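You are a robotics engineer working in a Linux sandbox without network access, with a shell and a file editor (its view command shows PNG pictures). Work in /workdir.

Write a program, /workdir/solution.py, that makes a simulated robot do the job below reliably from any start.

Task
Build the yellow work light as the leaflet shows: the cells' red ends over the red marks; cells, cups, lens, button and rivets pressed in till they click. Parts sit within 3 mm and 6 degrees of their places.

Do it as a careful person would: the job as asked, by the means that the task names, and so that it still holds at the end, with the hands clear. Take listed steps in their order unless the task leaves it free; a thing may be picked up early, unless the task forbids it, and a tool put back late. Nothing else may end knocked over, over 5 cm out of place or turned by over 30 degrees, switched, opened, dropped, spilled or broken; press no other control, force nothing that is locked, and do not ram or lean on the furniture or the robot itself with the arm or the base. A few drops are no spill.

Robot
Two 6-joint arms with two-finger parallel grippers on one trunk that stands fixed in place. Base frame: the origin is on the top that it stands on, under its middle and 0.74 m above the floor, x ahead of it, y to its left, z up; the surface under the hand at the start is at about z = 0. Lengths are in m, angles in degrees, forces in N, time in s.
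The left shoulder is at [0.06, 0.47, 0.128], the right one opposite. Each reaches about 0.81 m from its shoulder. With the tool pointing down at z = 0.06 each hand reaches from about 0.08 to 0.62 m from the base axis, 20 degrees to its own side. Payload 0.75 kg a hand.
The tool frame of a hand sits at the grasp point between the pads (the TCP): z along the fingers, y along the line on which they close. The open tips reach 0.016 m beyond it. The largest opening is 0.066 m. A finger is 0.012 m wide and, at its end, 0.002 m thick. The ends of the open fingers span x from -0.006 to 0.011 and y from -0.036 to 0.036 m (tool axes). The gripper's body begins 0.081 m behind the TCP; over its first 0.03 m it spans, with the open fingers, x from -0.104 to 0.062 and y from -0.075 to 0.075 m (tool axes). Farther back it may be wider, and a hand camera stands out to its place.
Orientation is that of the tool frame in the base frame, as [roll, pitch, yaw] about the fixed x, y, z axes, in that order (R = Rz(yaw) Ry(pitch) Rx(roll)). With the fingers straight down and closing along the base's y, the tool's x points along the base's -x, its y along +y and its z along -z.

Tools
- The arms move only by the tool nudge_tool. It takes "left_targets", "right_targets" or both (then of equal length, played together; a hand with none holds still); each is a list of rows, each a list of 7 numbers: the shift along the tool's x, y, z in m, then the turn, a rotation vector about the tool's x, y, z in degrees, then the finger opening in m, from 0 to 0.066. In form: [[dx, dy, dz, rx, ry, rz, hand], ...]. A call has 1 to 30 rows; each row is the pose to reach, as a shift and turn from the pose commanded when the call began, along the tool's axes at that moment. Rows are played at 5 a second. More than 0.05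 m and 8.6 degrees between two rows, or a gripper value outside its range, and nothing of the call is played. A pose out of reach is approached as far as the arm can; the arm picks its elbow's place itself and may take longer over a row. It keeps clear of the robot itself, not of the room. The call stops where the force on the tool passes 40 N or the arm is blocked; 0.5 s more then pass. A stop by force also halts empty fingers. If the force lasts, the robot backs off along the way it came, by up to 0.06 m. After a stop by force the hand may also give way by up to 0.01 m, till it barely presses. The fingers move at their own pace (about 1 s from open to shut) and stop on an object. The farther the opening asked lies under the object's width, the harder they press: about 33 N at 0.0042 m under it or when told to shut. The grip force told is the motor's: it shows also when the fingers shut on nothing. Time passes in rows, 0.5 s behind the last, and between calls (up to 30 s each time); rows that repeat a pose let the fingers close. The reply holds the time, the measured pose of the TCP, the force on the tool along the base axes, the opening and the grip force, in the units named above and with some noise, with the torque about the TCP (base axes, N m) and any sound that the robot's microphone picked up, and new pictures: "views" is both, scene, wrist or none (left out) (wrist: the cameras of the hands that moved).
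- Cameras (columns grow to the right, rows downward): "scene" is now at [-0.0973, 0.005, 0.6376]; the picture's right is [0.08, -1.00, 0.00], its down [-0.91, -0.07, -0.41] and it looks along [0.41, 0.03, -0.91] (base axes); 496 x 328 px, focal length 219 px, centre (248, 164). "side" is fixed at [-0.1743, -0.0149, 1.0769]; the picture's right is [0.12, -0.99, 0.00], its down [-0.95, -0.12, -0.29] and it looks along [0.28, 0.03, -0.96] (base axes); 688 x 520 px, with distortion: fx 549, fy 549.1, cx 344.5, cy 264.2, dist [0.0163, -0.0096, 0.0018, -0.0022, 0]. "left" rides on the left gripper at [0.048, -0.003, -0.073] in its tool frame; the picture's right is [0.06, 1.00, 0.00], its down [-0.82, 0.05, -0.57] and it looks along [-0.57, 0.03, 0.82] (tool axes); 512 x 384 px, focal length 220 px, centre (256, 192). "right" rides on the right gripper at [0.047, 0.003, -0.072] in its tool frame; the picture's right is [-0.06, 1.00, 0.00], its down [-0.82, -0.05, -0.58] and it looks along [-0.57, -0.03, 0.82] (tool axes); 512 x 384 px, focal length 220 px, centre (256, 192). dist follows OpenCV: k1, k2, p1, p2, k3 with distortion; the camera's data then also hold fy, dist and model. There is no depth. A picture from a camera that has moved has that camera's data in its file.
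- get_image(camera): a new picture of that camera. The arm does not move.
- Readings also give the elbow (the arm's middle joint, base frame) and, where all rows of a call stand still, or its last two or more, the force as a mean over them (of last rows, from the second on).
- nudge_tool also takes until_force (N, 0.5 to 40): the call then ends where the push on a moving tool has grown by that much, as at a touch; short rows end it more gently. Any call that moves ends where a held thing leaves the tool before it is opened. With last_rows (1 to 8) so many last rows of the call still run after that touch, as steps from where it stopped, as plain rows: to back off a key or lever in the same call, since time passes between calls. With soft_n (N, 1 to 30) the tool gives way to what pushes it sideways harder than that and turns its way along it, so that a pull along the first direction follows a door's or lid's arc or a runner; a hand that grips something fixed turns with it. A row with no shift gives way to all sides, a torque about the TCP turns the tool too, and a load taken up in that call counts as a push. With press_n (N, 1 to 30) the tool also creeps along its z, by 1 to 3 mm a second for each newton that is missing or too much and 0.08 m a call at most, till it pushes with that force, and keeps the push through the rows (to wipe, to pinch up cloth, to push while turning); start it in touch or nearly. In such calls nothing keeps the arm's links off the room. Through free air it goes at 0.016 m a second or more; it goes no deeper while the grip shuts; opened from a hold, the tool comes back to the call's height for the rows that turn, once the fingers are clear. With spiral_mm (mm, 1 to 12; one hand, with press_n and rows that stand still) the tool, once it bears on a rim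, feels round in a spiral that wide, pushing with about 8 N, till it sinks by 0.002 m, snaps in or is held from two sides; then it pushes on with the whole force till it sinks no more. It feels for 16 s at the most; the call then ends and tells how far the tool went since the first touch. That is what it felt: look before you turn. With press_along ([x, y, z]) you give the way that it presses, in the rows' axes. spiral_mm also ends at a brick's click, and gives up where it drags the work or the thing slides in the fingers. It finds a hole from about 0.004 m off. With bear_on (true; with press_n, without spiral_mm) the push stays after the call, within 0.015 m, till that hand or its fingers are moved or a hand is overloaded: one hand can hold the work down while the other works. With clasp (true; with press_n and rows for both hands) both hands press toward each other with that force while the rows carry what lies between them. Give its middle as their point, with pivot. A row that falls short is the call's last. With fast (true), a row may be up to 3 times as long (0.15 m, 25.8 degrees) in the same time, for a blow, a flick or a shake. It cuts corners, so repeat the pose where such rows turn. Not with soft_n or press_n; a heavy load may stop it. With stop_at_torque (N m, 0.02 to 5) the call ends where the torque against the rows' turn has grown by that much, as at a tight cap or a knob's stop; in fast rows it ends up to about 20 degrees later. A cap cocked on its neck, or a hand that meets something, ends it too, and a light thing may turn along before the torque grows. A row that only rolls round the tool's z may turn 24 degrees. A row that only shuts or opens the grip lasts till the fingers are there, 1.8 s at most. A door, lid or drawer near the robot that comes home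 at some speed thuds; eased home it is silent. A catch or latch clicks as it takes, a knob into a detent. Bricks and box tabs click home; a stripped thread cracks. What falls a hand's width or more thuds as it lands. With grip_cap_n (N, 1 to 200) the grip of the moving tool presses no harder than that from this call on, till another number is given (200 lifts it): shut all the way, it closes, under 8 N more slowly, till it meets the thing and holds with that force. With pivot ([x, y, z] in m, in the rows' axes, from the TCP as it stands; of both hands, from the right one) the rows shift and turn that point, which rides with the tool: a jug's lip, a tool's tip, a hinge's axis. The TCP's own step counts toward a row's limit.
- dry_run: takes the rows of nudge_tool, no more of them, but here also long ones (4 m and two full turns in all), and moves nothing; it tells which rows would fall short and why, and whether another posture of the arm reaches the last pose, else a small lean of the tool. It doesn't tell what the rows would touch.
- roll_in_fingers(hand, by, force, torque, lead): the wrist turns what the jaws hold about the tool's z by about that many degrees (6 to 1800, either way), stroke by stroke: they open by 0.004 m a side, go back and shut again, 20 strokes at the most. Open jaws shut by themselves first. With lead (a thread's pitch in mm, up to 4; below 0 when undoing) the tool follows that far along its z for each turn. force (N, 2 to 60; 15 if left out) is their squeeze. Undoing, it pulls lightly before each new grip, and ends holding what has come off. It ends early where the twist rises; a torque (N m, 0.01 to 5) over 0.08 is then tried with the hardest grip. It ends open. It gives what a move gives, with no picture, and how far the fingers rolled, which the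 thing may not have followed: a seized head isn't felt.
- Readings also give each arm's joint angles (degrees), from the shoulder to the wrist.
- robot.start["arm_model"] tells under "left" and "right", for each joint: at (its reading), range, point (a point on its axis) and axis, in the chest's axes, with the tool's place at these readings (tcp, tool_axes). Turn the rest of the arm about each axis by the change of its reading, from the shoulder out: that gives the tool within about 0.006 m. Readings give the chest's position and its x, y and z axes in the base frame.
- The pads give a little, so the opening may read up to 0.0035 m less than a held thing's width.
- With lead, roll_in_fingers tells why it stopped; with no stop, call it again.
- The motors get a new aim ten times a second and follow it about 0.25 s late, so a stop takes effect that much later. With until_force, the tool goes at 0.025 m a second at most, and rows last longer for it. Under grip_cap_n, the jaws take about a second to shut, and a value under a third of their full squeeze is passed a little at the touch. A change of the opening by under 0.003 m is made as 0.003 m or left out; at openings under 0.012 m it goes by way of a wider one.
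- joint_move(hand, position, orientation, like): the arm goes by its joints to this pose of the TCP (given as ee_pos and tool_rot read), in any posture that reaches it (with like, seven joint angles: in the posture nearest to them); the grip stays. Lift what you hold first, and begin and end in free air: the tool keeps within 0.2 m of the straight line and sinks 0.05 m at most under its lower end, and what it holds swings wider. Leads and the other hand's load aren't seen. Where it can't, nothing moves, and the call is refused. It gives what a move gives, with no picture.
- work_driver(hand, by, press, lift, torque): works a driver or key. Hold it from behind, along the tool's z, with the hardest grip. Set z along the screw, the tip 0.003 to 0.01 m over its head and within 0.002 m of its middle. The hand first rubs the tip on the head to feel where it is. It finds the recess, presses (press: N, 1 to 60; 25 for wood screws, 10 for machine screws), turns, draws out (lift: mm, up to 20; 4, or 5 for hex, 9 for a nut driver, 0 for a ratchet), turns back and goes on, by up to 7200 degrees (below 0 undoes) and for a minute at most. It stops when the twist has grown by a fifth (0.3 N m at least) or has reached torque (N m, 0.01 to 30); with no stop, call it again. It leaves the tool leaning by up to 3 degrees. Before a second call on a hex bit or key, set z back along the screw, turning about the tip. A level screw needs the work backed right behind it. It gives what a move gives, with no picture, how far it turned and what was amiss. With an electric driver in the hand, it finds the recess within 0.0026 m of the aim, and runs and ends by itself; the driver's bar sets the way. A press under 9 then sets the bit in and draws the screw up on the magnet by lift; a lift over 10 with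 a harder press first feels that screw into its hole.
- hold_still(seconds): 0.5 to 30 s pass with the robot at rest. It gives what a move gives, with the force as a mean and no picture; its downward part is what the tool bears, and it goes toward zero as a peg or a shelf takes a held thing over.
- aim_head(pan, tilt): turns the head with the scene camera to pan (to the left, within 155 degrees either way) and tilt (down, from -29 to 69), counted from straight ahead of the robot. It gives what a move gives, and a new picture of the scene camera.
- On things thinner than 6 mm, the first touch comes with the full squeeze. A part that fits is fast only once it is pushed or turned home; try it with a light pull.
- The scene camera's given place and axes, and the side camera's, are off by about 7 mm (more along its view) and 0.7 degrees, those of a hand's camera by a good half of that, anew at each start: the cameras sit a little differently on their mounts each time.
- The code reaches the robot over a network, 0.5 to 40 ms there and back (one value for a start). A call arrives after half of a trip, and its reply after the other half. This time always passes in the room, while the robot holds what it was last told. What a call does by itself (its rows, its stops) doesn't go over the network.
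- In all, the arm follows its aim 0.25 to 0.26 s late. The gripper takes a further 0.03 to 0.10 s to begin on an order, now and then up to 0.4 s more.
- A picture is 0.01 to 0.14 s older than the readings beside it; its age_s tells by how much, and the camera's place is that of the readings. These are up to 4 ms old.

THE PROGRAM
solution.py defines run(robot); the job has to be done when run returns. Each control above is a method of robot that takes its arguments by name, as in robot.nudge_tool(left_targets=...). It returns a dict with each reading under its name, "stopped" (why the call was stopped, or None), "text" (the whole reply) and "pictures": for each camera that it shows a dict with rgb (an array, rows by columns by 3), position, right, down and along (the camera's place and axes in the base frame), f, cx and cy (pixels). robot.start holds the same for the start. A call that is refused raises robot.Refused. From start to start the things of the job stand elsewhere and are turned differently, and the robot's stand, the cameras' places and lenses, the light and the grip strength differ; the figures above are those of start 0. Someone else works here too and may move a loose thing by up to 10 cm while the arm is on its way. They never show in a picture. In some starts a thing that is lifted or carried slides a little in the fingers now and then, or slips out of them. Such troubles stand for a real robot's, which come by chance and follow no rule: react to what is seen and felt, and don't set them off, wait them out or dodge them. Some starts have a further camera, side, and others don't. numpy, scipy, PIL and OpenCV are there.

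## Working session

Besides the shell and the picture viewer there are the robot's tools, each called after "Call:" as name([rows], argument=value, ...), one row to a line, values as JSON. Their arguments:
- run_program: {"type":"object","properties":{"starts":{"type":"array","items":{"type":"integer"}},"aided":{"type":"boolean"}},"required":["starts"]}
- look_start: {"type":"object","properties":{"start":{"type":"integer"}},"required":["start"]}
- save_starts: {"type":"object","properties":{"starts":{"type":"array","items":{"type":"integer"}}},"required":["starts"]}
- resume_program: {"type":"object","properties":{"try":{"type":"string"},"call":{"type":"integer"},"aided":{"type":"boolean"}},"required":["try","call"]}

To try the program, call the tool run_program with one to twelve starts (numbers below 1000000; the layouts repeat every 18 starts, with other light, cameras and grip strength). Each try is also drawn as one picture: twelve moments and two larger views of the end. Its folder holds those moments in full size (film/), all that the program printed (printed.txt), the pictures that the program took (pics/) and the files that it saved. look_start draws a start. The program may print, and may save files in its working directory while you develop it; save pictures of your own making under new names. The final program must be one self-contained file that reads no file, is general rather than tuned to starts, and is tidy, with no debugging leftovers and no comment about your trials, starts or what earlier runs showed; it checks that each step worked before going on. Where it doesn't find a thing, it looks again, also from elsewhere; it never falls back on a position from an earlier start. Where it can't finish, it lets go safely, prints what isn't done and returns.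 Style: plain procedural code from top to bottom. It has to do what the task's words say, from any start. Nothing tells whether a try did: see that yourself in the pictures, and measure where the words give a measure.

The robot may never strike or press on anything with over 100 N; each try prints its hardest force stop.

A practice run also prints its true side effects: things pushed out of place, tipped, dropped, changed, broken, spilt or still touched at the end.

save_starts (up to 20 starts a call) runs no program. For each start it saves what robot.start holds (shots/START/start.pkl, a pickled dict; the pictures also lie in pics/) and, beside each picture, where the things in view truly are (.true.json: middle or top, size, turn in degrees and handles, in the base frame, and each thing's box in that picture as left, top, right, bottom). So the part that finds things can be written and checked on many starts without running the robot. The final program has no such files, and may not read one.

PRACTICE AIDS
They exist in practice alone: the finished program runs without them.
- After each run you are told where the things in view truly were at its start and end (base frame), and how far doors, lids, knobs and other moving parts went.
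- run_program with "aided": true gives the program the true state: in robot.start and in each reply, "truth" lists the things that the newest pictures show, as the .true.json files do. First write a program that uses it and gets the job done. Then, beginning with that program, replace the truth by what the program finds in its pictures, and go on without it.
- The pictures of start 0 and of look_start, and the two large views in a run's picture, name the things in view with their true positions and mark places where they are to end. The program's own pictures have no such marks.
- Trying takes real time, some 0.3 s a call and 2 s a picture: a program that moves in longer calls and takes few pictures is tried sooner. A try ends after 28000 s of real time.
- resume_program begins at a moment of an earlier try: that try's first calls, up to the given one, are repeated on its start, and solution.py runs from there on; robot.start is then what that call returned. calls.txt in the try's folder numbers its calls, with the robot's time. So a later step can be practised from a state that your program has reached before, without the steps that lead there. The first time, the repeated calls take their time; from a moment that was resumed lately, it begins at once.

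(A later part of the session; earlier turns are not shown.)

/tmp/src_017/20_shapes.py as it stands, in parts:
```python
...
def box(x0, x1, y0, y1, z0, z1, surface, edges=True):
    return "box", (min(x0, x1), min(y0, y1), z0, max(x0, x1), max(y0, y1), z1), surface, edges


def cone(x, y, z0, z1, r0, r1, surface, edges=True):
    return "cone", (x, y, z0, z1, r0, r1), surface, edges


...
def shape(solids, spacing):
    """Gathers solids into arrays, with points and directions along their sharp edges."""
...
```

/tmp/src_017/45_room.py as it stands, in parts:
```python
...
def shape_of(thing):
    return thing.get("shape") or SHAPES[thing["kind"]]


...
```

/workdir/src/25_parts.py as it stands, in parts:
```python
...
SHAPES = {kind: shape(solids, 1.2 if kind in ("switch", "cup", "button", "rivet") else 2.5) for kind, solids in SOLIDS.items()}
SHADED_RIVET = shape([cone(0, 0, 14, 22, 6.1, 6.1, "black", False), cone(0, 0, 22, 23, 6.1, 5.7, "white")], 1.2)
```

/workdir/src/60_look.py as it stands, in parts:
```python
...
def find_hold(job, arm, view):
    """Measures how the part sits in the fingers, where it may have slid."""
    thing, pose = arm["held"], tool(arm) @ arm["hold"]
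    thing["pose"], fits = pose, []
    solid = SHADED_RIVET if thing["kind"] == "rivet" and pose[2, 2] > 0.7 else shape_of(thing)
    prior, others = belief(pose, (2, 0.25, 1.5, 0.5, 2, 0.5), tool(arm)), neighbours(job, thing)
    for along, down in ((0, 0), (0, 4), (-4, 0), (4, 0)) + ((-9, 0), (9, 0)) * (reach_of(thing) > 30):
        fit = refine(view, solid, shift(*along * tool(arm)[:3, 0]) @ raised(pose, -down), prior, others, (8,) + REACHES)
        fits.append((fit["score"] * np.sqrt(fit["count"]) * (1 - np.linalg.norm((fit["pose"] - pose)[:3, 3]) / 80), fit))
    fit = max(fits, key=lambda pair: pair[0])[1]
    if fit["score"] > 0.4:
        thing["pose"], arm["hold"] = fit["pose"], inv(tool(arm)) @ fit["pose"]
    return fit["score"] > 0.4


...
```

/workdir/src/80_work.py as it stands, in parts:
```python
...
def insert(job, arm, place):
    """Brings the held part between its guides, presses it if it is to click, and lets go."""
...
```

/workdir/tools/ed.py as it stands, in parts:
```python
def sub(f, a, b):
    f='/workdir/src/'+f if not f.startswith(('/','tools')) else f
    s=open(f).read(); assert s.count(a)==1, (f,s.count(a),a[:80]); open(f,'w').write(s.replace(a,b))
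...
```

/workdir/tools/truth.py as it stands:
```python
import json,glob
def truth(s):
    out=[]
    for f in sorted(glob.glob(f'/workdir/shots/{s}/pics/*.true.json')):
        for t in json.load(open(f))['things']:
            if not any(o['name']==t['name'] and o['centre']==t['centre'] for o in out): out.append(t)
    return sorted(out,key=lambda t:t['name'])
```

```bash
cd /workdir && cat src/80_work* src/90_run* tools/hooks.py
```

```text
# ---------------------------------------------------------------------------------------------
# Picking up, laying down and pressing in
# ---------------------------------------------------------------------------------------------

ASIDES = [(0, 0), (0, 0), (0, 0), (1, 0.7), (-1, -0.7), (-1, 0.7), (1, -0.7)]


def pick(job, thing, choice):
    arm, grasp, kind = choice["arm"], choice["grasp"], thing["kind"]
    hover = apply(thing["pose"], skin(kind))[:, 2].max() - apply(thing["pose"] @ grasp, TIP[:3, 3])[2] + 10
    arm["tried"] += [thing["pose"] @ grasp, choice["target"] @ grasp]
    take_turn(job, arm)
    arm["grip"] = choice["opening"]
    travel(job, arm, raised(thing["pose"] @ grasp, hover + 8))
    run_up(job, arm, raised(thing["pose"] @ grasp, hover))
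    if not locate(job, look(job, arm), thing, 9):
        raise Trouble("the %s has moved" % kind)
    goal = thing["pose"] @ grasp
    align(job, arm, raised(goal, hover), TIP[:3, 3], 1.3)
    sink(job, arm, goal)
    if height_over(arm, goal) > 3:
        rise(job, arm, hover)
        raise Trouble("the fingers did not get round the %s" % kind)
    set_grip(job, arm, 0)
    arm.update(held=thing, hold=inv(stepped(grasp, step_between(goal, tool(arm)) * (1, 0, 1, 0, 1, 0))))
    if not on_light(job, kind, thing["pose"]):
        thing["home"] = thing["pose"]
    check_hold(arm)
    rise(job, arm, 22)
    check_hold(arm)
    find_hold(job, arm, look(job, arm))


def let_go(job, arm, height):
    """Opens a little, but not so far that the fingers' backs bear on anything, and goes up."""
    thing = arm["held"]
    thing["pose"], arm["held"] = tool(arm) @ arm["hold"], None
    set_grip(job, arm, GRIPS[thing["kind"]]["width"] + 6)
    if arm["opening"] < arm["grip"] - 0.8:
        set_grip(job, arm, arm["opening"] - 3.2)
    rise(job, arm, height)
    set_grip(job, arm, 66)


def lay_down(job, arm, target):
    thing = arm["held"]
    travel(job, arm, raised(target, 20) @ inv(arm["hold"]))
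    find_hold(job, arm, look(job, arm))
    run_up(job, arm, raised(target, 10) @ inv(arm["hold"]))
    sink(job, arm, raised(target, -2) @ inv(arm["hold"]))
    let_go(job, arm, apply(target, skin(thing["kind"]))[:, 2].max() + 20)
    thing["pose"] = resting(job, thing["kind"], thing["pose"])[0]
    locate(job, look(job, arm), thing, 12)


def set_aside(job, thing, site, then=None):
    thing["troubles"] = thing.get("troubles", 0) + 1
    choice = plan_aside(job, thing, site, then)
    if choice is None:
        raise Trouble("the %s cannot be gripped" % thing["kind"])
    pick(job, thing, choice)
    lay_down(job, choice["arm"], choice["target"])
    thing.update(troubles=0, laid=True)


def put_back(job, arm):
    """Lays the held part where it came from, or on another free spot."""
    thing = arm["held"]
    around, opening = obstacles(job, thing), GRIPS[thing["kind"]]["width"] + 7
    for spots in chain([[thing["home"]]], islice(free_spots(job, thing, job["back"]["pose"]), 10)):
        costs = [pose_cost(arm, spot @ inv(arm["hold"]), opening, around, 45) for spot in spots]
        if min(costs) < np.inf:
            return lay_down(job, arm, spots[np.argmin(costs)])
    raise Trouble("there is no room for the %s" % thing["kind"])


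def feel(job, arm):
    """Feels round in a small spiral for the way in."""
    play(job, arm, [arm["aim"]] * 2, press_n=6, spiral_mm=3, press_along=(-tool(arm)[2, :3]).tolist())
    arm.update(aim=arm["joints"], adrift=True)


def press(job, arm, forces):
    """Bears straight down with the fingertips, harder and harder, till something clicks."""
    aim, q, clicks = aim_at(arm, arm["joints"]), arm["joints"] + arm["offsets"], job["clicks"]
    levers = np.array([((tool(arm) - forward(arm["hand"], q + step)) @ TIP)[2, 3] for step in np.eye(6) * 0.01]) / (10 * RAD)
    for force in forces:
        reply = play(job, arm, [aim + GIVE * levers * (force - less) for less in (3, 0, 0)])
        if job["clicks"] > clicks or reply["stopped"]:
            break
    play(job, arm, [(arm["aim"] + aim_at(arm, arm["joints"])) / 2, arm["joints"] + lead(arm["joints"], 0)])


def track_light(job, view):
    """Corrects the light's pose as far as a picture adds to what is known."""
    back = job["back"]
    fit = refine(view, shape_of(back), back["pose"], belief(back["pose"], (1, 1, 1, 0.3, 0.3, 0.3)), neighbours(job, back), (4, 3, 2.5, 2))
    if fit["score"] > 0.4 and fit["count"] > 15:
        back["pose"] = fit["pose"]


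def doubt_at(point, certainty):
    """How far sideways a point of the light may be off, where a picture gives its pose this certainty."""
    lever = np.c_[np.eye(3), np.cross(np.eye(3), point).T * RAD][:2]
    return np.sqrt(np.linalg.eigvalsh(lever @ np.linalg.inv(certainty / 8 + belief(np.eye(4), (5, 5, 2, 1, 1, 3))[1]) @ lever.T).max())


def foresee(job, arm, pose):
    """The certainty that a picture from this pose would give of the light, past the held part."""
    back, view = job["back"], dict(arm["optics"], pose=pose @ arm["mount"])
    lines = outline(view, shape_of(back), back["pose"], [(shape_of(arm["held"]), pose @ arm["hold"])])
    seen = inv(view["pose"]) @ back["pose"]
    slopes = edge_slopes(view, seen, lines["edges"][:, :3], image_normals(view, seen, lines["edges"])[1])
    return 0.6 * slopes.T @ (slopes * lines["weight"][:, None])


def sight_seat(job, arm, goal, seat):
    """Looks at the light past the held part, from near the pose at which the part goes in."""
    back, around, choices = job["back"], obstacles(job, arm["held"]), []
    beside = unit(goal[:3, 1] * (1, 1, 0))
    for forth, aside in ((forth, aside) for forth in (-15, 15, 50, 85) for aside in (0, -60, 60)):
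        pose = within_reach(arm, shift(*(forth * np.cross((0, 0, 1), beside) + aside * beside)) @ raised(goal, 30))
        if suits(arm, pose, 0) and clearance(around, apply(pose, moving_points(arm)), 8) >= 8:
            choices.append((doubt_at(seat, foresee(job, arm, pose)), np.hypot(forth, aside) / 250, pose))
    for doubt, _, pose in sorted(choices, key=lambda choice: sum(choice[:2]))[:3]:
        travel(job, arm, pose, easing=0.6)
        view = look(job, arm)
        if (locate(job, view, back, 10) or locate(job, view, back, 28)) and doubt_at(seat, back["certainty"]) < doubt + 1.2:
            return
    job["light lost"] = True
    raise Trouble("the light is not where it was")


def insert(job, arm, place):
    """Brings the held part between its guides, presses it if it is to click, and lets go."""
    back, kind, clicks = job["back"], arm["held"]["kind"], job["clicks"]
    fit = FITS[kind]
    hover, pressed = fit["entry"] - fit["release"] + 5, fit["clicks"] and not fit["release"]

    def goal(height, aside=(0, 0)):
        return back["pose"] @ shift(*aside, height) @ place @ inv(arm["hold"])

    def under(height):
        return job["clicks"] > clicks or height_over(arm, goal(-fit["release"])) < height

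    for attempt, aside in enumerate(ASIDES):
        sight_seat(job, arm, goal(hover), place[:3, 3])
        travel(job, arm, goal(hover + 5), 4)
        run_up(job, arm, goal(hover))
        view = look(job, arm)
        find_hold(job, arm, view)
        track_light(job, view)
        align(job, arm, goal(hover, aside), arm["hold"][:3, 3], 0.6)
        sink(job, arm, goal(0 if fit["release"] else -2, aside))
        check_hold(arm)
        if not under(fit["snug"]) and attempt % 2:
            feel(job, arm)
        if pressed and job["clicks"] == clicks and under(max(fit["snug"], 6)):
            press(job, arm, (10, 17, 24, 31))
        if job["clicks"] > clicks or under(fit["snug"] + 0.25 * attempt) and (attempt or not pressed):
            return let_go(job, arm, 45)
        rise(job, arm, 10 - height_over(arm, goal(hover)))
    raise Trouble("the %s does not go in" % kind)


def tamp(job, thing):
    """Presses a part that stands in its guides with the fingertips."""
    kind, back = thing["kind"], job["back"]
    top = apply(inv(back["pose"]), thing["pose"][:3, 3] * (1, 1, 0) + (0, 0, apply(thing["pose"], skin(kind))[:, 2].max()))
    opening, around = 12 if kind == "cup" else 0, obstacles(job, thing)
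    choices = [(arm, shift(*top) @ turn(z=yaw) @ turn(y=180 - lean) @ inv(TIP), lean)
               for arm in job["arms"].values() for yaw in range(0, 360, 30) for lean in (0, 12, -12, 24)]
    costs = [pose_cost(arm, back["pose"] @ place, opening, around, 40) + abs(lean) / 4
             + np.linalg.norm(step_between(tool(arm), back["pose"] @ place)) / 150 for arm, place, lean in choices]
    if min(costs) == np.inf:
        raise Trouble("the %s cannot be pressed" % kind)
    arm, place, _ = choices[np.argmin(costs)]
    arm["tried"].append(back["pose"] @ place)
    take_turn(job, arm)
    arm["grip"] = opening
    travel(job, arm, raised(back["pose"] @ place, 22))
    view, clicks, meant = look(job, arm), job["clicks"], inv(back["pose"]) @ thing["pose"]
    locate(job, view, back, 10)
    thing["pose"] = back["pose"] @ meant
    if kind != "lens" or not locate(job, view, thing, 8) or np.linalg.norm(step_between(back["pose"] @ meant, thing["pose"])[:2]) < 3:
        run_up(job, arm, raised(back["pose"] @ place, 8))
        align(job, arm, raised(back["pose"] @ place, 8), TIP[:3, 3], 1.2)
        sink(job, arm, raised(back["pose"] @ place, -14))
        if job["clicks"] == clicks:
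            press(job, arm, (12, 19, 26, 33, 50))
    rise(job, arm, 45)
    set_grip(job, arm, 66)


def add_to_light(job, thing, seat):
    back, (x, y, z) = job["back"], seat[:3, 3]
    if thing["kind"] == "cell":
        added = [box(x - 32.5, x + 21.3, -6.5, 6.5, 5, 19, "green", False), box(x + 21.3, x + 32.5, -6.5, 6.5, 5, 19, "red", False)]
    else:
        added = [(form, tuple(np.add(size, (x, y, z, x, y, z) if form == "box" else (x, y, z, z, 0, 0))), surface, edges)
                 for form, size, surface, edges in SOLIDS[thing["kind"]] if (form, surface) != ("box", "hole")]
    back["solids"] = back.get("solids", SOLIDS["back"]) + added
    back["shape"] = shape(back["solids"], 2.5)
    forget(job, thing)
    job["left"][thing["kind"]] -= 1
    for arm in job["arms"].values():
        arm["tried"] = []


def next_part(job, kind):
    """The part to take next: one that was left on the light, else the least tried and nearest."""
    for search in (survey, sweep):
        if not things_of(job, kind):
            search(job, kind)
    if not things_of(job, kind):
        job["refuted"] = []
        raise Trouble("no %s is in sight" % kind)
    return min(things_of(job, kind), key=lambda thing: (
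        not on_light(job, kind, thing["pose"]), thing.get("troubles", 0),
        from_shoulder(nearer_arm(job, thing)["hand"], thing["pose"][:3, 3]) * (not thing.get("laid"))))


def lies_home(job, view, thing, seat):
    """Whether a picture leaves no doubt that a part lies level and down on its seat."""
    if not locate(job, view, thing, 6):
        return True
    off = step_between(job["back"]["pose"] @ seat, thing["pose"])
    return off[2] < 2.8 and (inv(job["back"]["pose"]) @ thing["pose"])[2, 2] > np.cos(3.5 * RAD)


def fit_part(job, kind, seat):
    """One go at a step of the leaflet; tells whether the step is done."""
    if np.linalg.norm((job["site"] - job["back"]["pose"])[:2, 3]) > 40 and not any(prepare_site(job) for _ in range(8)):
        return False
    thing = next_part(job, kind)
    if not inspect(job, nearer_arm(job, thing), thing):
        return False
    targets = seats(job, kind, seat)
    choice = plan(job, thing, thing["pose"], targets)
    if choice["cost"] > 18:
        set_aside(job, thing, job["back"]["pose"], targets)
        return False
    arm, place = choice["arm"], inv(job["back"]["pose"]) @ choice["target"]
    pick(job, thing, choice)
    clicks = job["clicks"]
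    insert(job, arm, place)
    view = look(job, arm)
    track_light(job, view)
    if FITS[kind]["clicks"] and job["clicks"] == clicks:
        tamp(job, thing)
    done = job["clicks"] > clicks if FITS[kind]["clicks"] else lies_home(job, view, thing, seat)
    if done:
        add_to_light(job, thing, seat)
    return done


def recover(job):
    """Frees the hands after a trouble, and finds the light again if it was lost."""
    for arm in job["arms"].values():
        thing = arm["held"]
        if thing and not holding(arm):
            thing.update(pose=resting(job, thing["kind"], tool(arm) @ arm["hold"])[0], sure=False)
            arm["held"] = None
            rise(job, arm, 35)
        if arm["held"]:
            put_back(job, arm)
        elif arm["grip"] < 66:
            rise(job, arm, 20)
            set_grip(job, arm, 66)
    if job["light lost"]:
        if not seek(job, nearer_arm(job, job["back"]), job["back"]):
            raise Trouble("the light is not in sight")
        job["light lost"] = False


def prepare_site(job):
    """One go at getting the back to where it can be built on; tells whether it is there."""
    back = job["back"]
    site, near = choose_site(job)
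    if np.linalg.norm(step_between(site, back["pose"])[[0, 1, 5]]) < 12:
        job["site"] = site
        return True
    arm = nearer_arm(job, back)
    for gap, thing in near:
        if not thing["sure"]:
            inspect(job, arm, thing)
            return False
    if near and near[0][0] < 14:
        if inspect(job, arm, near[0][1]):
            set_aside(job, near[0][1], site)
        return False
    choice = plan(job, back, back["pose"], [site, site @ turn(z=180)])
    if choice["cost"] == np.inf:
        raise Trouble("the back cannot be gripped")
    job["light lost"] = True
    pick(job, back, choice)
    lay_down(job, choice["arm"], choice["target"])
    job["light lost"], job["site"] = False, site
    return True


def persist(job, tries, step, *details):
    for _ in range(tries):
        try:
            recover(job)
            if step(job, *details):
                return True
        except Trouble as trouble:
            print("Trying again:", trouble)
    return False


def find_back(job):
    back = job["back"] = next_part(job, "back")
    if not calibrate(job, nearer_arm(job, back)):
        forget(job, back)
    return back["sure"]


def correct_head(job):
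    """Learns from the back, whose place is known now, how far off the head's camera is."""
    clear_hands(job)
    view = scene_view(job, *GLANCES[0])
    hide_room(job, view)
    for seen in find_things(view, {kind: int(kind == "back") for kind in FOOTPRINTS}, [], []):
        bias = (job["back"]["pose"] - seen["pose"])[:3, 3]
        if np.linalg.norm(bias) < 50:
            job["bias"], job["leaflet"] = bias, shift(*bias) @ job["leaflet"]
            for thing in job["things"]:
                thing["pose"] = thing["pose"] if thing["sure"] else shift(*bias) @ thing["pose"]
    return True


def ready_arms(job):
    job["light lost"] = not all(arm["known"] or calibrate(job, arm) for arm in job["arms"].values())
    return not job["light lost"]


def new_job(robot):
    arms = {hand: {"hand": hand, "offsets": np.zeros(6), "mount": nominal_mount(hand), "known": False,
                   "grip": 66.0, "adrift": True, "held": None, "tried": []} for hand in SHOULDERS}
    job = {"robot": robot, "arms": arms, "things": [], "refuted": [], "bias": np.zeros(3), "leaflet": flat(470, 0, 0),
           "leaflet seen": False, "light lost": False, "clicks": 0,
           "left": {kind: max(1, sum(kind == step[0] for step in STEPS)) for kind in FOOTPRINTS}}
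    take_readings(job, robot.start)
    for arm in arms.values():
        arm["aim"] = arm["joints"]
    return job


def build(job, steps):
    """Works through the leaflet's steps, and gives those that are left."""
    while steps and persist(job, 9, fit_part, *steps[0]):
        steps = steps[1:]
    return steps


def run(robot):
    job = new_job(robot)
    ready = all(persist(job, tries, step) for tries, step in ((4, find_back), (2, correct_head), (16, prepare_site), (3, ready_arms)))
    left = build(job, STEPS) if ready else STEPS
    job["light lost"] = False
    persist(job, 3, clear_hands)
    print("Not done: " + ", ".join(kind for kind, _ in left) if left else "The work light is built.")


# ===== development hooks (not part of the final program) =====
import pickle as _pk, time as _time, copy as _copy, os as _os, traceback as _tb
np.set_printoptions(precision=1, suppress=True, linewidth=220)
_S = {'calls': 0, 't': 0, 'truth': None, 'job': None, 'snaps': []}
_OUT = []
def _say(*a):
    line = '%3d %5.0f ' % (_S['calls'], _S['t']) + ' '.join(str(x) for x in a)
    _OUT.append(line)
    with open('trace.txt', 'a') as f: f.write(line + '\n')
class _Robot:
    def __init__(self, r): self._r = r; self.start = r.start; self.Refused = r.Refused
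    def __getattr__(self, n):
        def call(**k):
            r = getattr(self._r, n)(**k)
            if n != 'dry_run': _S['calls'] += 1
            _S['t'] = r.get('time', _S['t'])
            if r.get('truth'): _S['truth'] = r['truth']
            extra = [l for l in r['text'].split('\n') if not l.startswith(('time', 'left', 'right', 'chest', 'head', 'stops so', 'truth'))]
            if extra and n != 'dry_run': _say('   TEXT', ' | '.join(extra)[:260])
            _S['last'] = r
            return r
        return call
def _p(T): return np.r_[T[:3, 3], Rotation.from_matrix(T[:3, :3]).as_euler('xyz', degrees=True)]
def _state(job): return _pk.dumps({k: v for k, v in job.items() if k != 'robot'})
def _wrap(name, after=None, before=None):
    if name not in globals(): return
    f = globals()[name]
    def g(*a, **k):
        b = before(*a, **k) if before else None
        t = _time.process_time(); r = f(*a, **k); _S['dt'] = _time.process_time() - t
        if after: after(r, b, *a, **k)
        return r
    globals()[name] = g
def _true(name):
    T = _S['truth'] or []
    T = T['things'] if isinstance(T, dict) else T
    return [t for t in T if name in t['name']]
_NAMES = {'back': 'light back', 'front': 'light front'}
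def _rel():
    b = _true('light back')
    if not b: return ''
    B = flat(b[0]['centre'][0] * 1000, b[0]['centre'][1] * 1000, b[0]['yaw']); out = []
    for t in _true(''):
        c = apply(inv(B), np.array(t['centre']) * 1000)
        if abs(c[0]) < 110 and abs(c[1]) < 32 and t is not b[0]: out.append('%s%s y%d t%d' % (t['name'].split()[-1], c, wrap(t['yaw'] - b[0]['yaw']), t['tilt']))
    return 'back %s %s | ' % (b[0]['centre'], b[0]['yaw']) + '; '.join(out[-5:])
def _look(r, b, job, arm):
    _S['snaps'].append((_S['calls'], arm['hand'], _state(job), {k: v for k, v in r['picture'].items() if k != 'rgb'}, _S['truth']))
_wrap('look', _look)
_wrap('best_fit', lambda r, b, job, view, thing, radius: _say('  fit', thing['kind'], 'r%d' % radius, 's%.2f n%.0f' % (r['score'], r['count']), 'step', step_between(thing['pose'], r['pose']), 'at', _p(r['pose'] @ inv(lying(thing['kind'])))[[0, 1, 2, 5]], '%.1fs' % _S['dt']))
_wrap('find_hold', lambda r, b, job, arm, view: _say('  hold', r, (np.linalg.inv(np.eye(4)) @ np.eye(4) is None) or '', 'step', step_between(inv(b), inv(arm['hold'])) * -1, 'open %.1f' % arm['opening']), lambda job, arm, view: arm['hold'])
_wrap('track_light', lambda r, b, job, view: _say('  track', step_between(b, job['back']['pose'])), lambda job, view: job['back']['pose'])
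_wrap('solve_arm', lambda r, b, arm, s, *a: _say('  solve', arm['hand'], len(s), 'misfit %.2f' % r[1], 'off', arm['offsets'], 'mount', step_between(arm['first mount'], arm['mount']), 'back', _p(r[0])[[0, 1, 5]], '%.1fs' % _S['dt']))
_wrap('sight_back', lambda r, b, *a: r[0] is None and _say('  sight_back failed'))
_wrap('sight_seat', lambda r, b, job, arm, goal, seat: _say('  sight', step_between(goal, tool(arm))[:2].round(), 'doubt %.2f' % doubt_at(seat, job['back']['certainty']), 'foreseen %.2f' % doubt_at(seat, foresee(job, arm, tool(arm)))))
def _plan(r, b, job, thing, pose, targets):
    if pose is thing['pose']: _say(' plan', thing['kind'], 'cost %.1f' % r['cost'], *((r['arm']['hand'], 'open', r['opening'], 'tool', _p(pose @ r['grasp']), '->', _p(r['target'] @ r['grasp'])) if 'arm' in r else ()), '%.1fs' % _S['dt'])
_wrap('plan', _plan)
_wrap('choose_site', lambda r, b, job: _say(' site', _p(r[0])[[0, 1, 5]], [(round(g), t['kind'], t['sure']) for g, t in r[1]]))
_wrap('take_stock', lambda r, b, job, view: _say(' stock', 'leaf', _p(job['leaflet'])[[0, 1, 5]], ' '.join('%s(%.0f,%.0f)' % (t['kind'], *footing(t)[:2, 3]) for t in job['things']), '%.1fs' % _S['dt']))
def _miss(arm, goal, point=TIP[:3, 3]): return np.r_[apply(tool(arm), point) - apply(goal, point), goal[:3, :3] @ step_between(goal, tool(arm))[3:]]
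_wrap('align', lambda r, b, job, arm, goal, point, tol: _say('  align', _S['calls'] - b[0], 'from', b[1], 'to', _miss(arm, goal, point), 'trim', np.round(arm['bias'] * 100).astype(int)), lambda job, arm, goal, point, tol: (_S['calls'], _miss(arm, goal, point)))
def _sink_before(job, arm, goal): _S['sink'] = (goal, [])
def _sink_after(r, b, job, arm, goal): _say('  sink', ' '.join(_S['sink'][1]), 'miss', _miss(arm, goal)); _S['sink'] = None
_wrap('sink', _sink_after, _sink_before)
_wrap('play', lambda r, b, job, arm, *a, **k: _S.get('sink') and _S['sink'][1].append('%.1f,%.1f,%.1f/%.0f' % (*_miss(arm, _S['sink'][0])[:3], arm['force'][2])))
_wrap('reset_aim', lambda r, b, job, arm: _say('  reset', arm['hand'], np.round((arm['aim'] - arm['joints']) * 100).astype(int)))
_wrap('set_grip', lambda r, b, job, arm, o: o == 0 and _say('  grip %.1f' % arm['opening'], _S['last'][arm['hand'] + '_grasp_force']))
def _press_before(job, arm, *a): _S['sink'] = (tool(arm), [])
def _press_after(r, b, job, arm, *a): _say('  press', ' '.join(_S['sink'][1])); _S['sink'] = None
_wrap('press', _press_after, _press_before)
_wrap('add_to_light', lambda r, b, job, thing, seat: _say('DONE', thing['kind'], 'by hand', _p(inv(job['back']['pose']) @ thing['pose'])[:3] - seat[:3, 3], _rel()))
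_wrap('feel', lambda r, b, job, arm: _say('  feel moved', _miss(arm, b), 'F', arm['force']), lambda job, arm: tool(arm))
_print = print
def print(*a):
    if str(a[0]).startswith(('Trying', 'Not done', 'The work')): _say('TROUBLE' if a[0].startswith('Try') else 'RESULT', *a)
    _print(*a)
_wrap('tamp', None, lambda job, thing: _say(' tamp', _rel()))
_wrap('inspect', lambda r, b, job, arm, thing: _say(' inspect', thing['kind'], r))
def _checkpoint(job, kind, seat):
    n = [i for i, s in enumerate(STEPS) if s[1] is seat][0]; _S['job'] = job
    _say('STEP', n, kind)
    _pk.dump((n, _S['calls'], _state(job)), open('ck_%03d.pkl' % _S['calls'], 'wb'))
    if n >= _STOP: raise SystemExit
_wrap('fit_part', None, _checkpoint)
_run = run
def run(robot):
    R = _Robot(robot)
    try:
        if _RESUME:
            n, _S['calls'], st = _pk.load(open(_RESUME, 'rb')); job = _pk.loads(st); job['robot'] = R
            job.setdefault('clicks', 0); job.setdefault('light lost', False); take_readings(job, robot.start)
            for arm in job['arms'].values(): arm['adrift'] = True
            build(job, STEPS[n:]); persist(job, 3, clear_hands)
        else:
            _run(R)
    except SystemExit:
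        pass
    except Exception:
        _say('CRASH', _tb.format_exc()[-900:]); print(_OUT[-1])
    finally:
        _say('END', 'cpu %.0f' % _time.process_time()); print(_OUT[-1])
        _pk.dump(_S['snaps'], open('snaps.pkl', 'wb'))
```

```bash
cd /workdir && grep -n '"lens"' /tmp/src_017/*.py; ls tools exp; cat tools/mock.py | head -80; ls -t /tmp/*.py | head
```

```text
/tmp/src_017/20_shapes.py:20:    "lens": ((0.2, 0.12, 0.0), (0.15, 0.06, 0.04)),
/tmp/src_017/25_parts.py:54:    "lens": [box(-70.8, 70.8, -17.7, 17.7, 3, 11, "lens")],
/tmp/src_017/27_job.py:12:    "lens": (36, 8.5, 5.8, (-38, -26, -12, 0, 20), 180),
/tmp/src_017/27_job.py:26:    "lens": (3, 2, 0, 180, True),
/tmp/src_017/27_job.py:35:         + [("front", shift(0, 0, 13.7)), ("lens", shift(-17, 0, 44.7)), ("button", shift(74, 0, 40))]
/tmp/src_017/50_survey.py:14:    "lens": (142, 37, 8, 0.3), "cell": (65, 18, 9, 0.3), "button": (17, 17, 9, 0.2), "switch": (36, 36, 6, 0.15),
/tmp/src_017/50_survey.py:51:        "lens": plain * ramp(bright, -0.1, 0.02),
/tmp/src_017/60_look.py:52:    spread = (20, 20, 2.5 if gap < 10 or leaning else 0.15 if kind == "lens" else 1, 0.5, 8 if leaning else 0.5, 0.1 if kind in ROUND else 15)
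/tmp/src_017/60_look.py:61:    circle = 180 if kind in ("switch", "lens") else 360
exp:
e1.py
e2.py
e3.py
e4.py
e5.py
e6.py
e7.py
f2.py
f3.py
f_arm.py
f_fing.py
f_front.py
f_strip.py
f_survey.py
lay.py
lib4.py
look.py
rect.py
servo.py
shapes0.py

tools:
ba_back.py
base.py
cups.py
data.py
dev.py
ed.py
held.py
hooks.py
kin.py
mk.sh
mock.py
mont.py
pfit.py
snap.py
tr.sh
truth.py
zoom.py
"""Planner check with a perfect robot and perfect sight."""
import sys,glob,pickle,os,time
sys.path.insert(0,'/workdir/tools')
from truth import truth
src=''.join(open(f).read() for f in sorted(glob.glob('/workdir/src/[0-9]*.py'))); exec(src)
np.set_printoptions(precision=0,suppress=True,linewidth=200)
NAMES={'back':'light back','front':'light front'}
class Mock:
    class Refused(Exception): pass
    def __init__(s,d):
        s.L=pickle.load(open(d+'/log.pkl','rb')); s.start=s.L[0][1]; s.cmd={h:read_pose(s.start,h) for h in SHOULDERS}; s.open={h:.066 for h in SHOULDERS}; s.t=0; s.q={}
    def reply(s):
        r={'stopped':None,'text':'click','heard':'snap' if sys._getframe(3).f_back.f_code.co_name=='press' else None,'time':s.t}
        for h in SHOULDERS:
            a=inverse(h,s.cmd[h]); q=s.q[h]=np.clip(s.q.get(h,a),a-lead(a,1),a-lead(a,-1)); T=forward(h,q); r[h+'_ee_pos']=T[:3,3]/1000; r[h+'_tool_rot']=Rotation.from_matrix(T[:3,:3]).as_euler('xyz',degrees=True)
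            r[h+'_joint angles']=[0]*7; r[h+'_opening']=GRIPS[s.kind]['width']/1000 if s.open[h]==0 else s.open[h]; r[h+'_force']=[0,0,0]; r[h+'_grasp_force']=0
            r[h+'_elbow']=(shift(*SHOULDERS[h])@turn(z=q[0])@turn(y=q[1])@shift(ELBOW_OFFSET,0,UPPER_ARM))[:3,3]/1000
        return r
    def nudge_tool(s,**k):
        for h in SHOULDERS:
            rows=k.get(h+'_targets')
            if rows:
                P=[s.cmd[h]]+[stepped(s.cmd[h],np.array(r[:6])*[1000,1000,1000,1,1,1]) for r in rows]
                for a,b in zip(P,P[1:]):
                    e=step_between(a,b); assert np.linalg.norm(e[:3])<50 and np.linalg.norm(e[3:])<8.6,('row too long',e)
                s.cmd[h]=P[-1]
                for p in P[1:]: a=inverse(h,p); s.q[h]=np.clip(s.q.get(h,a),a-lead(a,1),a-lead(a,-1))
                pass; s.open[h]=rows[-1][6]; s.t+=len(rows)/5+.5
        return s.reply()
    def joint_move(s,hand,position,orientation,like): s.cmd[hand]=read_pose({hand+'_ee_pos':position,hand+'_tool_rot':orientation},hand); return s.reply()
    def dry_run(s,**k): return {'text':'every row is in reach'}
    def aim_head(s,pan,tilt): return dict(s.reply(),pictures=s.L[{0:1,20:2,-20:3}.get(pan,1)][1]['pictures'])
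def main(d):
    global look,locate,find_hold,track_light,calibrate,locate_around,pick,plan,choose_site,new_job
    R=Mock(d); n=int(d.split('start')[1]); tr=truth(n%18); out=[]
    def settle(job,thing):
        if thing.get('true') or thing['kind']=='stand': thing['sure']=True; return True
        c=[t for t in tr if NAMES.get(thing['kind'],thing['kind']) in t['name'] and not t.get('used')]
        if not c: return False
        t=min(c,key=lambda t:np.linalg.norm(np.array(t['centre'][:2])*1000-footing(thing)[:2,3]))
        if np.linalg.norm(np.array(t['centre'][:2])*1000-footing(thing)[:2,3])>35: return False
        t['used']=True; P=flat(t['centre'][0]*1000,t['centre'][1]*1000,t['yaw']+(90 if thing['kind']=='rivet' else 0))@shift(-7*(thing['kind']=='rivet'))
        thing.update(pose=resting(job,thing['kind'],P@lying(thing['kind']))[0],sure=True,true=True); return True
    def look(job,arm):
        v={'pose':tool(arm)@arm['mount'],'f':220,'centre':np.array([256,192]),'open':np.ones((384,512),np.float32)}; hide_fingers(v,arm['mount'],arm['opening']); arm['optics']=v
        job['back']['certainty']=np.eye(6)*1000; return v
    locate=lambda job,view,thing,radius:settle(job,thing)
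    find_hold=lambda *a:True; track_light=lambda *a:True
    def locate_around(job,view,point):
        for t in job['things']:
            if np.linalg.norm(t['pose'][:2,3]-point[:2])<70+reach_of(t): settle(job,t)
    def calibrate(job,arm):
        take_turn(job,arm); look_at(job,arm,job['back'],215,30); settle(job,job['back'])
        V=viewpoints(job,arm,raised(job['back']['pose'],15)[:3,3],175,((0, 0), (22, 0), (-12, 0), (8, -20), (8, 20)),18); out.append(f'views{len(V)}')
        for g,_,_ in spread_out(V,6): travel(job,arm,g,15,.6)
        arm['known']=True; return True
    def pick(job,thing,choice,f=O['pick']):
        R.kind=thing['kind']; out.append(f"{thing['kind'][:3]}{choice['arm']['hand'][0].upper()}{choice['cost']:.0f}"); f(job,thing,choice)
    globals()['print']=lambda *a,**k: out.append('['+' '.join(map(str,a))+']')
    def new_job(robot,f=O['new_job']): R.job=f(robot); return R.job
    t0=time.process_time()
    try: run(R)
    except Exception as e:
        import traceback; out.append(traceback.format_exc()[-400:])
    b=R.job['back']['pose']; __builtins__.print(n%18,f'sim{R.t:.0f} cpu{time.process_time()-t0:.0f}',np.r_[b[:2,3],heading(b[:,0])],' '.join(out),flush=True)
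O=dict(pick=pick,recover=recover,new_job=new_job)
if __name__=='__main__':
    for n in sys.argv[1:]: main(glob.glob(f'/workdir/runs/01[01]_start{int(n)+18}')[0])
/tmp/t.py
/tmp/rv.py
/tmp/z.py
/tmp/d2.py
/tmp/dbg13.py
/tmp/dbg.py
/tmp/a.py
/tmp/b.py
/tmp/f.py
```

```bash
cd /workdir && cat tools/ed.py && python3 - <<'E'
import sys; sys.path.insert(0,'tools')
from ed import *
sub('src/25_parts.py','''SHADED_RIVET = shape([cone(0, 0, 14, 22, 6.1, 6.1, "black", False), cone(0, 0, 22, 23, 6.1, 5.7, "white")], 1.2)
''','''
# Between the fingers the lens shows its rounded rim too, and an upright rivet's flank lies in the shade.
HELD_LENS = shape([box(-70.8, 70.8, -17.7, 17.7, 3, 11, "lens")], 2.5)
SHADED_RIVET = shape([cone(0, 0, 14, 22, 6.1, 6.1, "black", False), cone(0, 0, 22, 23, 6.1, 5.7, "white")], 1.2)
''')
sub('src/60_look.py','''    solid = SHADED_RIVET if thing["kind"] == "rivet" and pose[2, 2] > 0.7 else shape_of(thing)
''','''    solid = HELD_LENS if thing["kind"] == "lens" else SHADED_RIVET if thing["kind"] == "rivet" and pose[2, 2] > 0.7 else shape_of(thing)
''')
E
grep -n "HELD_LENS" src/*; (OMP_NUM_THREADS=1 timeout 560 python3 tools/mock.py 0 1 8 > /tmp/m1.txt 2>&1 &  OMP_NUM_THREADS=1 timeout 560 python3 tools/mock.py 9 13 16 > /tmp/m2.txt 2>&1; wait); cat /tmp/m1.txt /tmp/m2.txt
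```

```text
def sub(f, a, b):
    f='/workdir/src/'+f if not f.startswith(('/','tools')) else f
    s=open(f).read(); assert s.count(a)==1, (f,s.count(a),a[:80]); open(f,'w').write(s.replace(a,b))
def fn(f, name, new):
    """replace a top-level function"""
    import re
    f='/workdir/src/'+f; s=open(f).read()
    m=re.search(r'^def %s\(.*?(?=^\S|\Z)'%name, s, re.S|re.M); 
    m=re.search(r'^def %s\((?:.*\n)(?:(?:[ \t].*)?\n)*'%name, s, re.M); assert m,(f,name)
    tail='\n\n' if m.end()<len(s) else ''
    open(f,'w').write(s[:m.start()]+(new.strip('\n')+'\n'+tail if new.strip() else '')+s[m.end():])
0 sim766 cpu19 [238. -36.  15.] views42 bacR1 views37 celL3 celL3 swiL2 strR3 cupR1 cupR1 cupR1 cupR1 froR2 lenL6 butL4 rivL5 rivR10 rivL17 rivL13 rivL12 [The work light is built.]
1 sim786 cpu22 [154.  60. -75.] views56 bacR2 views49 celL5 celL3 swiL6 strR2 cupR2 cupR1 cupR1 cupR1 froR1 lenL6 butR6 rivL11 rivL11 rivL11 rivL2 rivL13 rivL12 [The work light is built.]
8 sim871 cpu25 [238. -36.  15.] views51 rivR2 bacR2 views37 celL3 celL4 swiR2 strR5 cupR1 cupR1 cupR1 cupR3 froR1 lenR6 butL4 rivL2 rivR13 rivL2 rivR11 rivL11 rivR1 rivR12 [The work light is built.]
9 sim786 cpu25 [186. -89. -84.] views55 views25 celL4 celL5 swiR5 strR1 cupR0 cupR0 cupR1 cupR1 froR2 lenL5 butR5 rivL6 rivL11 rivL14 rivR2 rivR11 rivR11 [The work light is built.]
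13 sim858 cpu22 [238.  36. -15.] views51 lenL3 bacL2 views37 celL11 celL4 swiL2 strR1 cupR1 cupL1 cupR4 cupR1 froR1 lenL6 butL4 rivL11 rivL15 rivL8 rivL12 rivL2 rivL11 [The work light is built.]
16 sim784 cpu17 [238.  36. -15.] views54 rivL1 bacL1 views37 celL3 celL7 swiL3 strR1 cupR1 cupR1 cupR1 cupL1 froR1 lenR7 butL4 rivL15 rivL14 rivL14 rivL11 [The work light is built.]Traceback (most recent call last):
  File "<stdin>", line 3, in <module>
  File "/workdir/tools/ed.py", line 3, in sub
    s=open(f).read(); assert s.count(a)==1, (f,s.count(a),a[:80]); open(f,'w').write(s.replace(a,b))
      ~~~~^^^
FileNotFoundError: [Errno 2] No such file or directory: '/workdir/src/src/25_parts.py'
```

```bash
cd /workdir && python3 - <<'E'
import sys; sys.path.insert(0,'tools')
from ed import *
sub('25_parts.py','''SHADED_RIVET = shape([cone(0, 0, 14, 22, 6.1, 6.1, "black", False), cone(0, 0, 22, 23, 6.1, 5.7, "white")], 1.2)
''','''
# Between the fingers the lens shows its rounded rim too, and an upright rivet's flank lies in the shade.
HELD_LENS = shape([box(-70.8, 70.8, -17.7, 17.7, 3, 11, "lens")], 2.5)
SHADED_RIVET = shape([cone(0, 0, 14, 22, 6.1, 6.1, "black", False), cone(0, 0, 22, 23, 6.1, 5.7, "white")], 1.2)
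''')
sub('60_look.py','''    solid = SHADED_RIVET if thing["kind"] == "rivet" and pose[2, 2] > 0.7 else shape_of(thing)
''','''    solid = HELD_LENS if thing["kind"] == "lens" else SHADED_RIVET if thing["kind"] == "rivet" and pose[2, 2] > 0.7 else shape_of(thing)
''')
E
tools/mk.sh
```

```text
1978 solution.py
```

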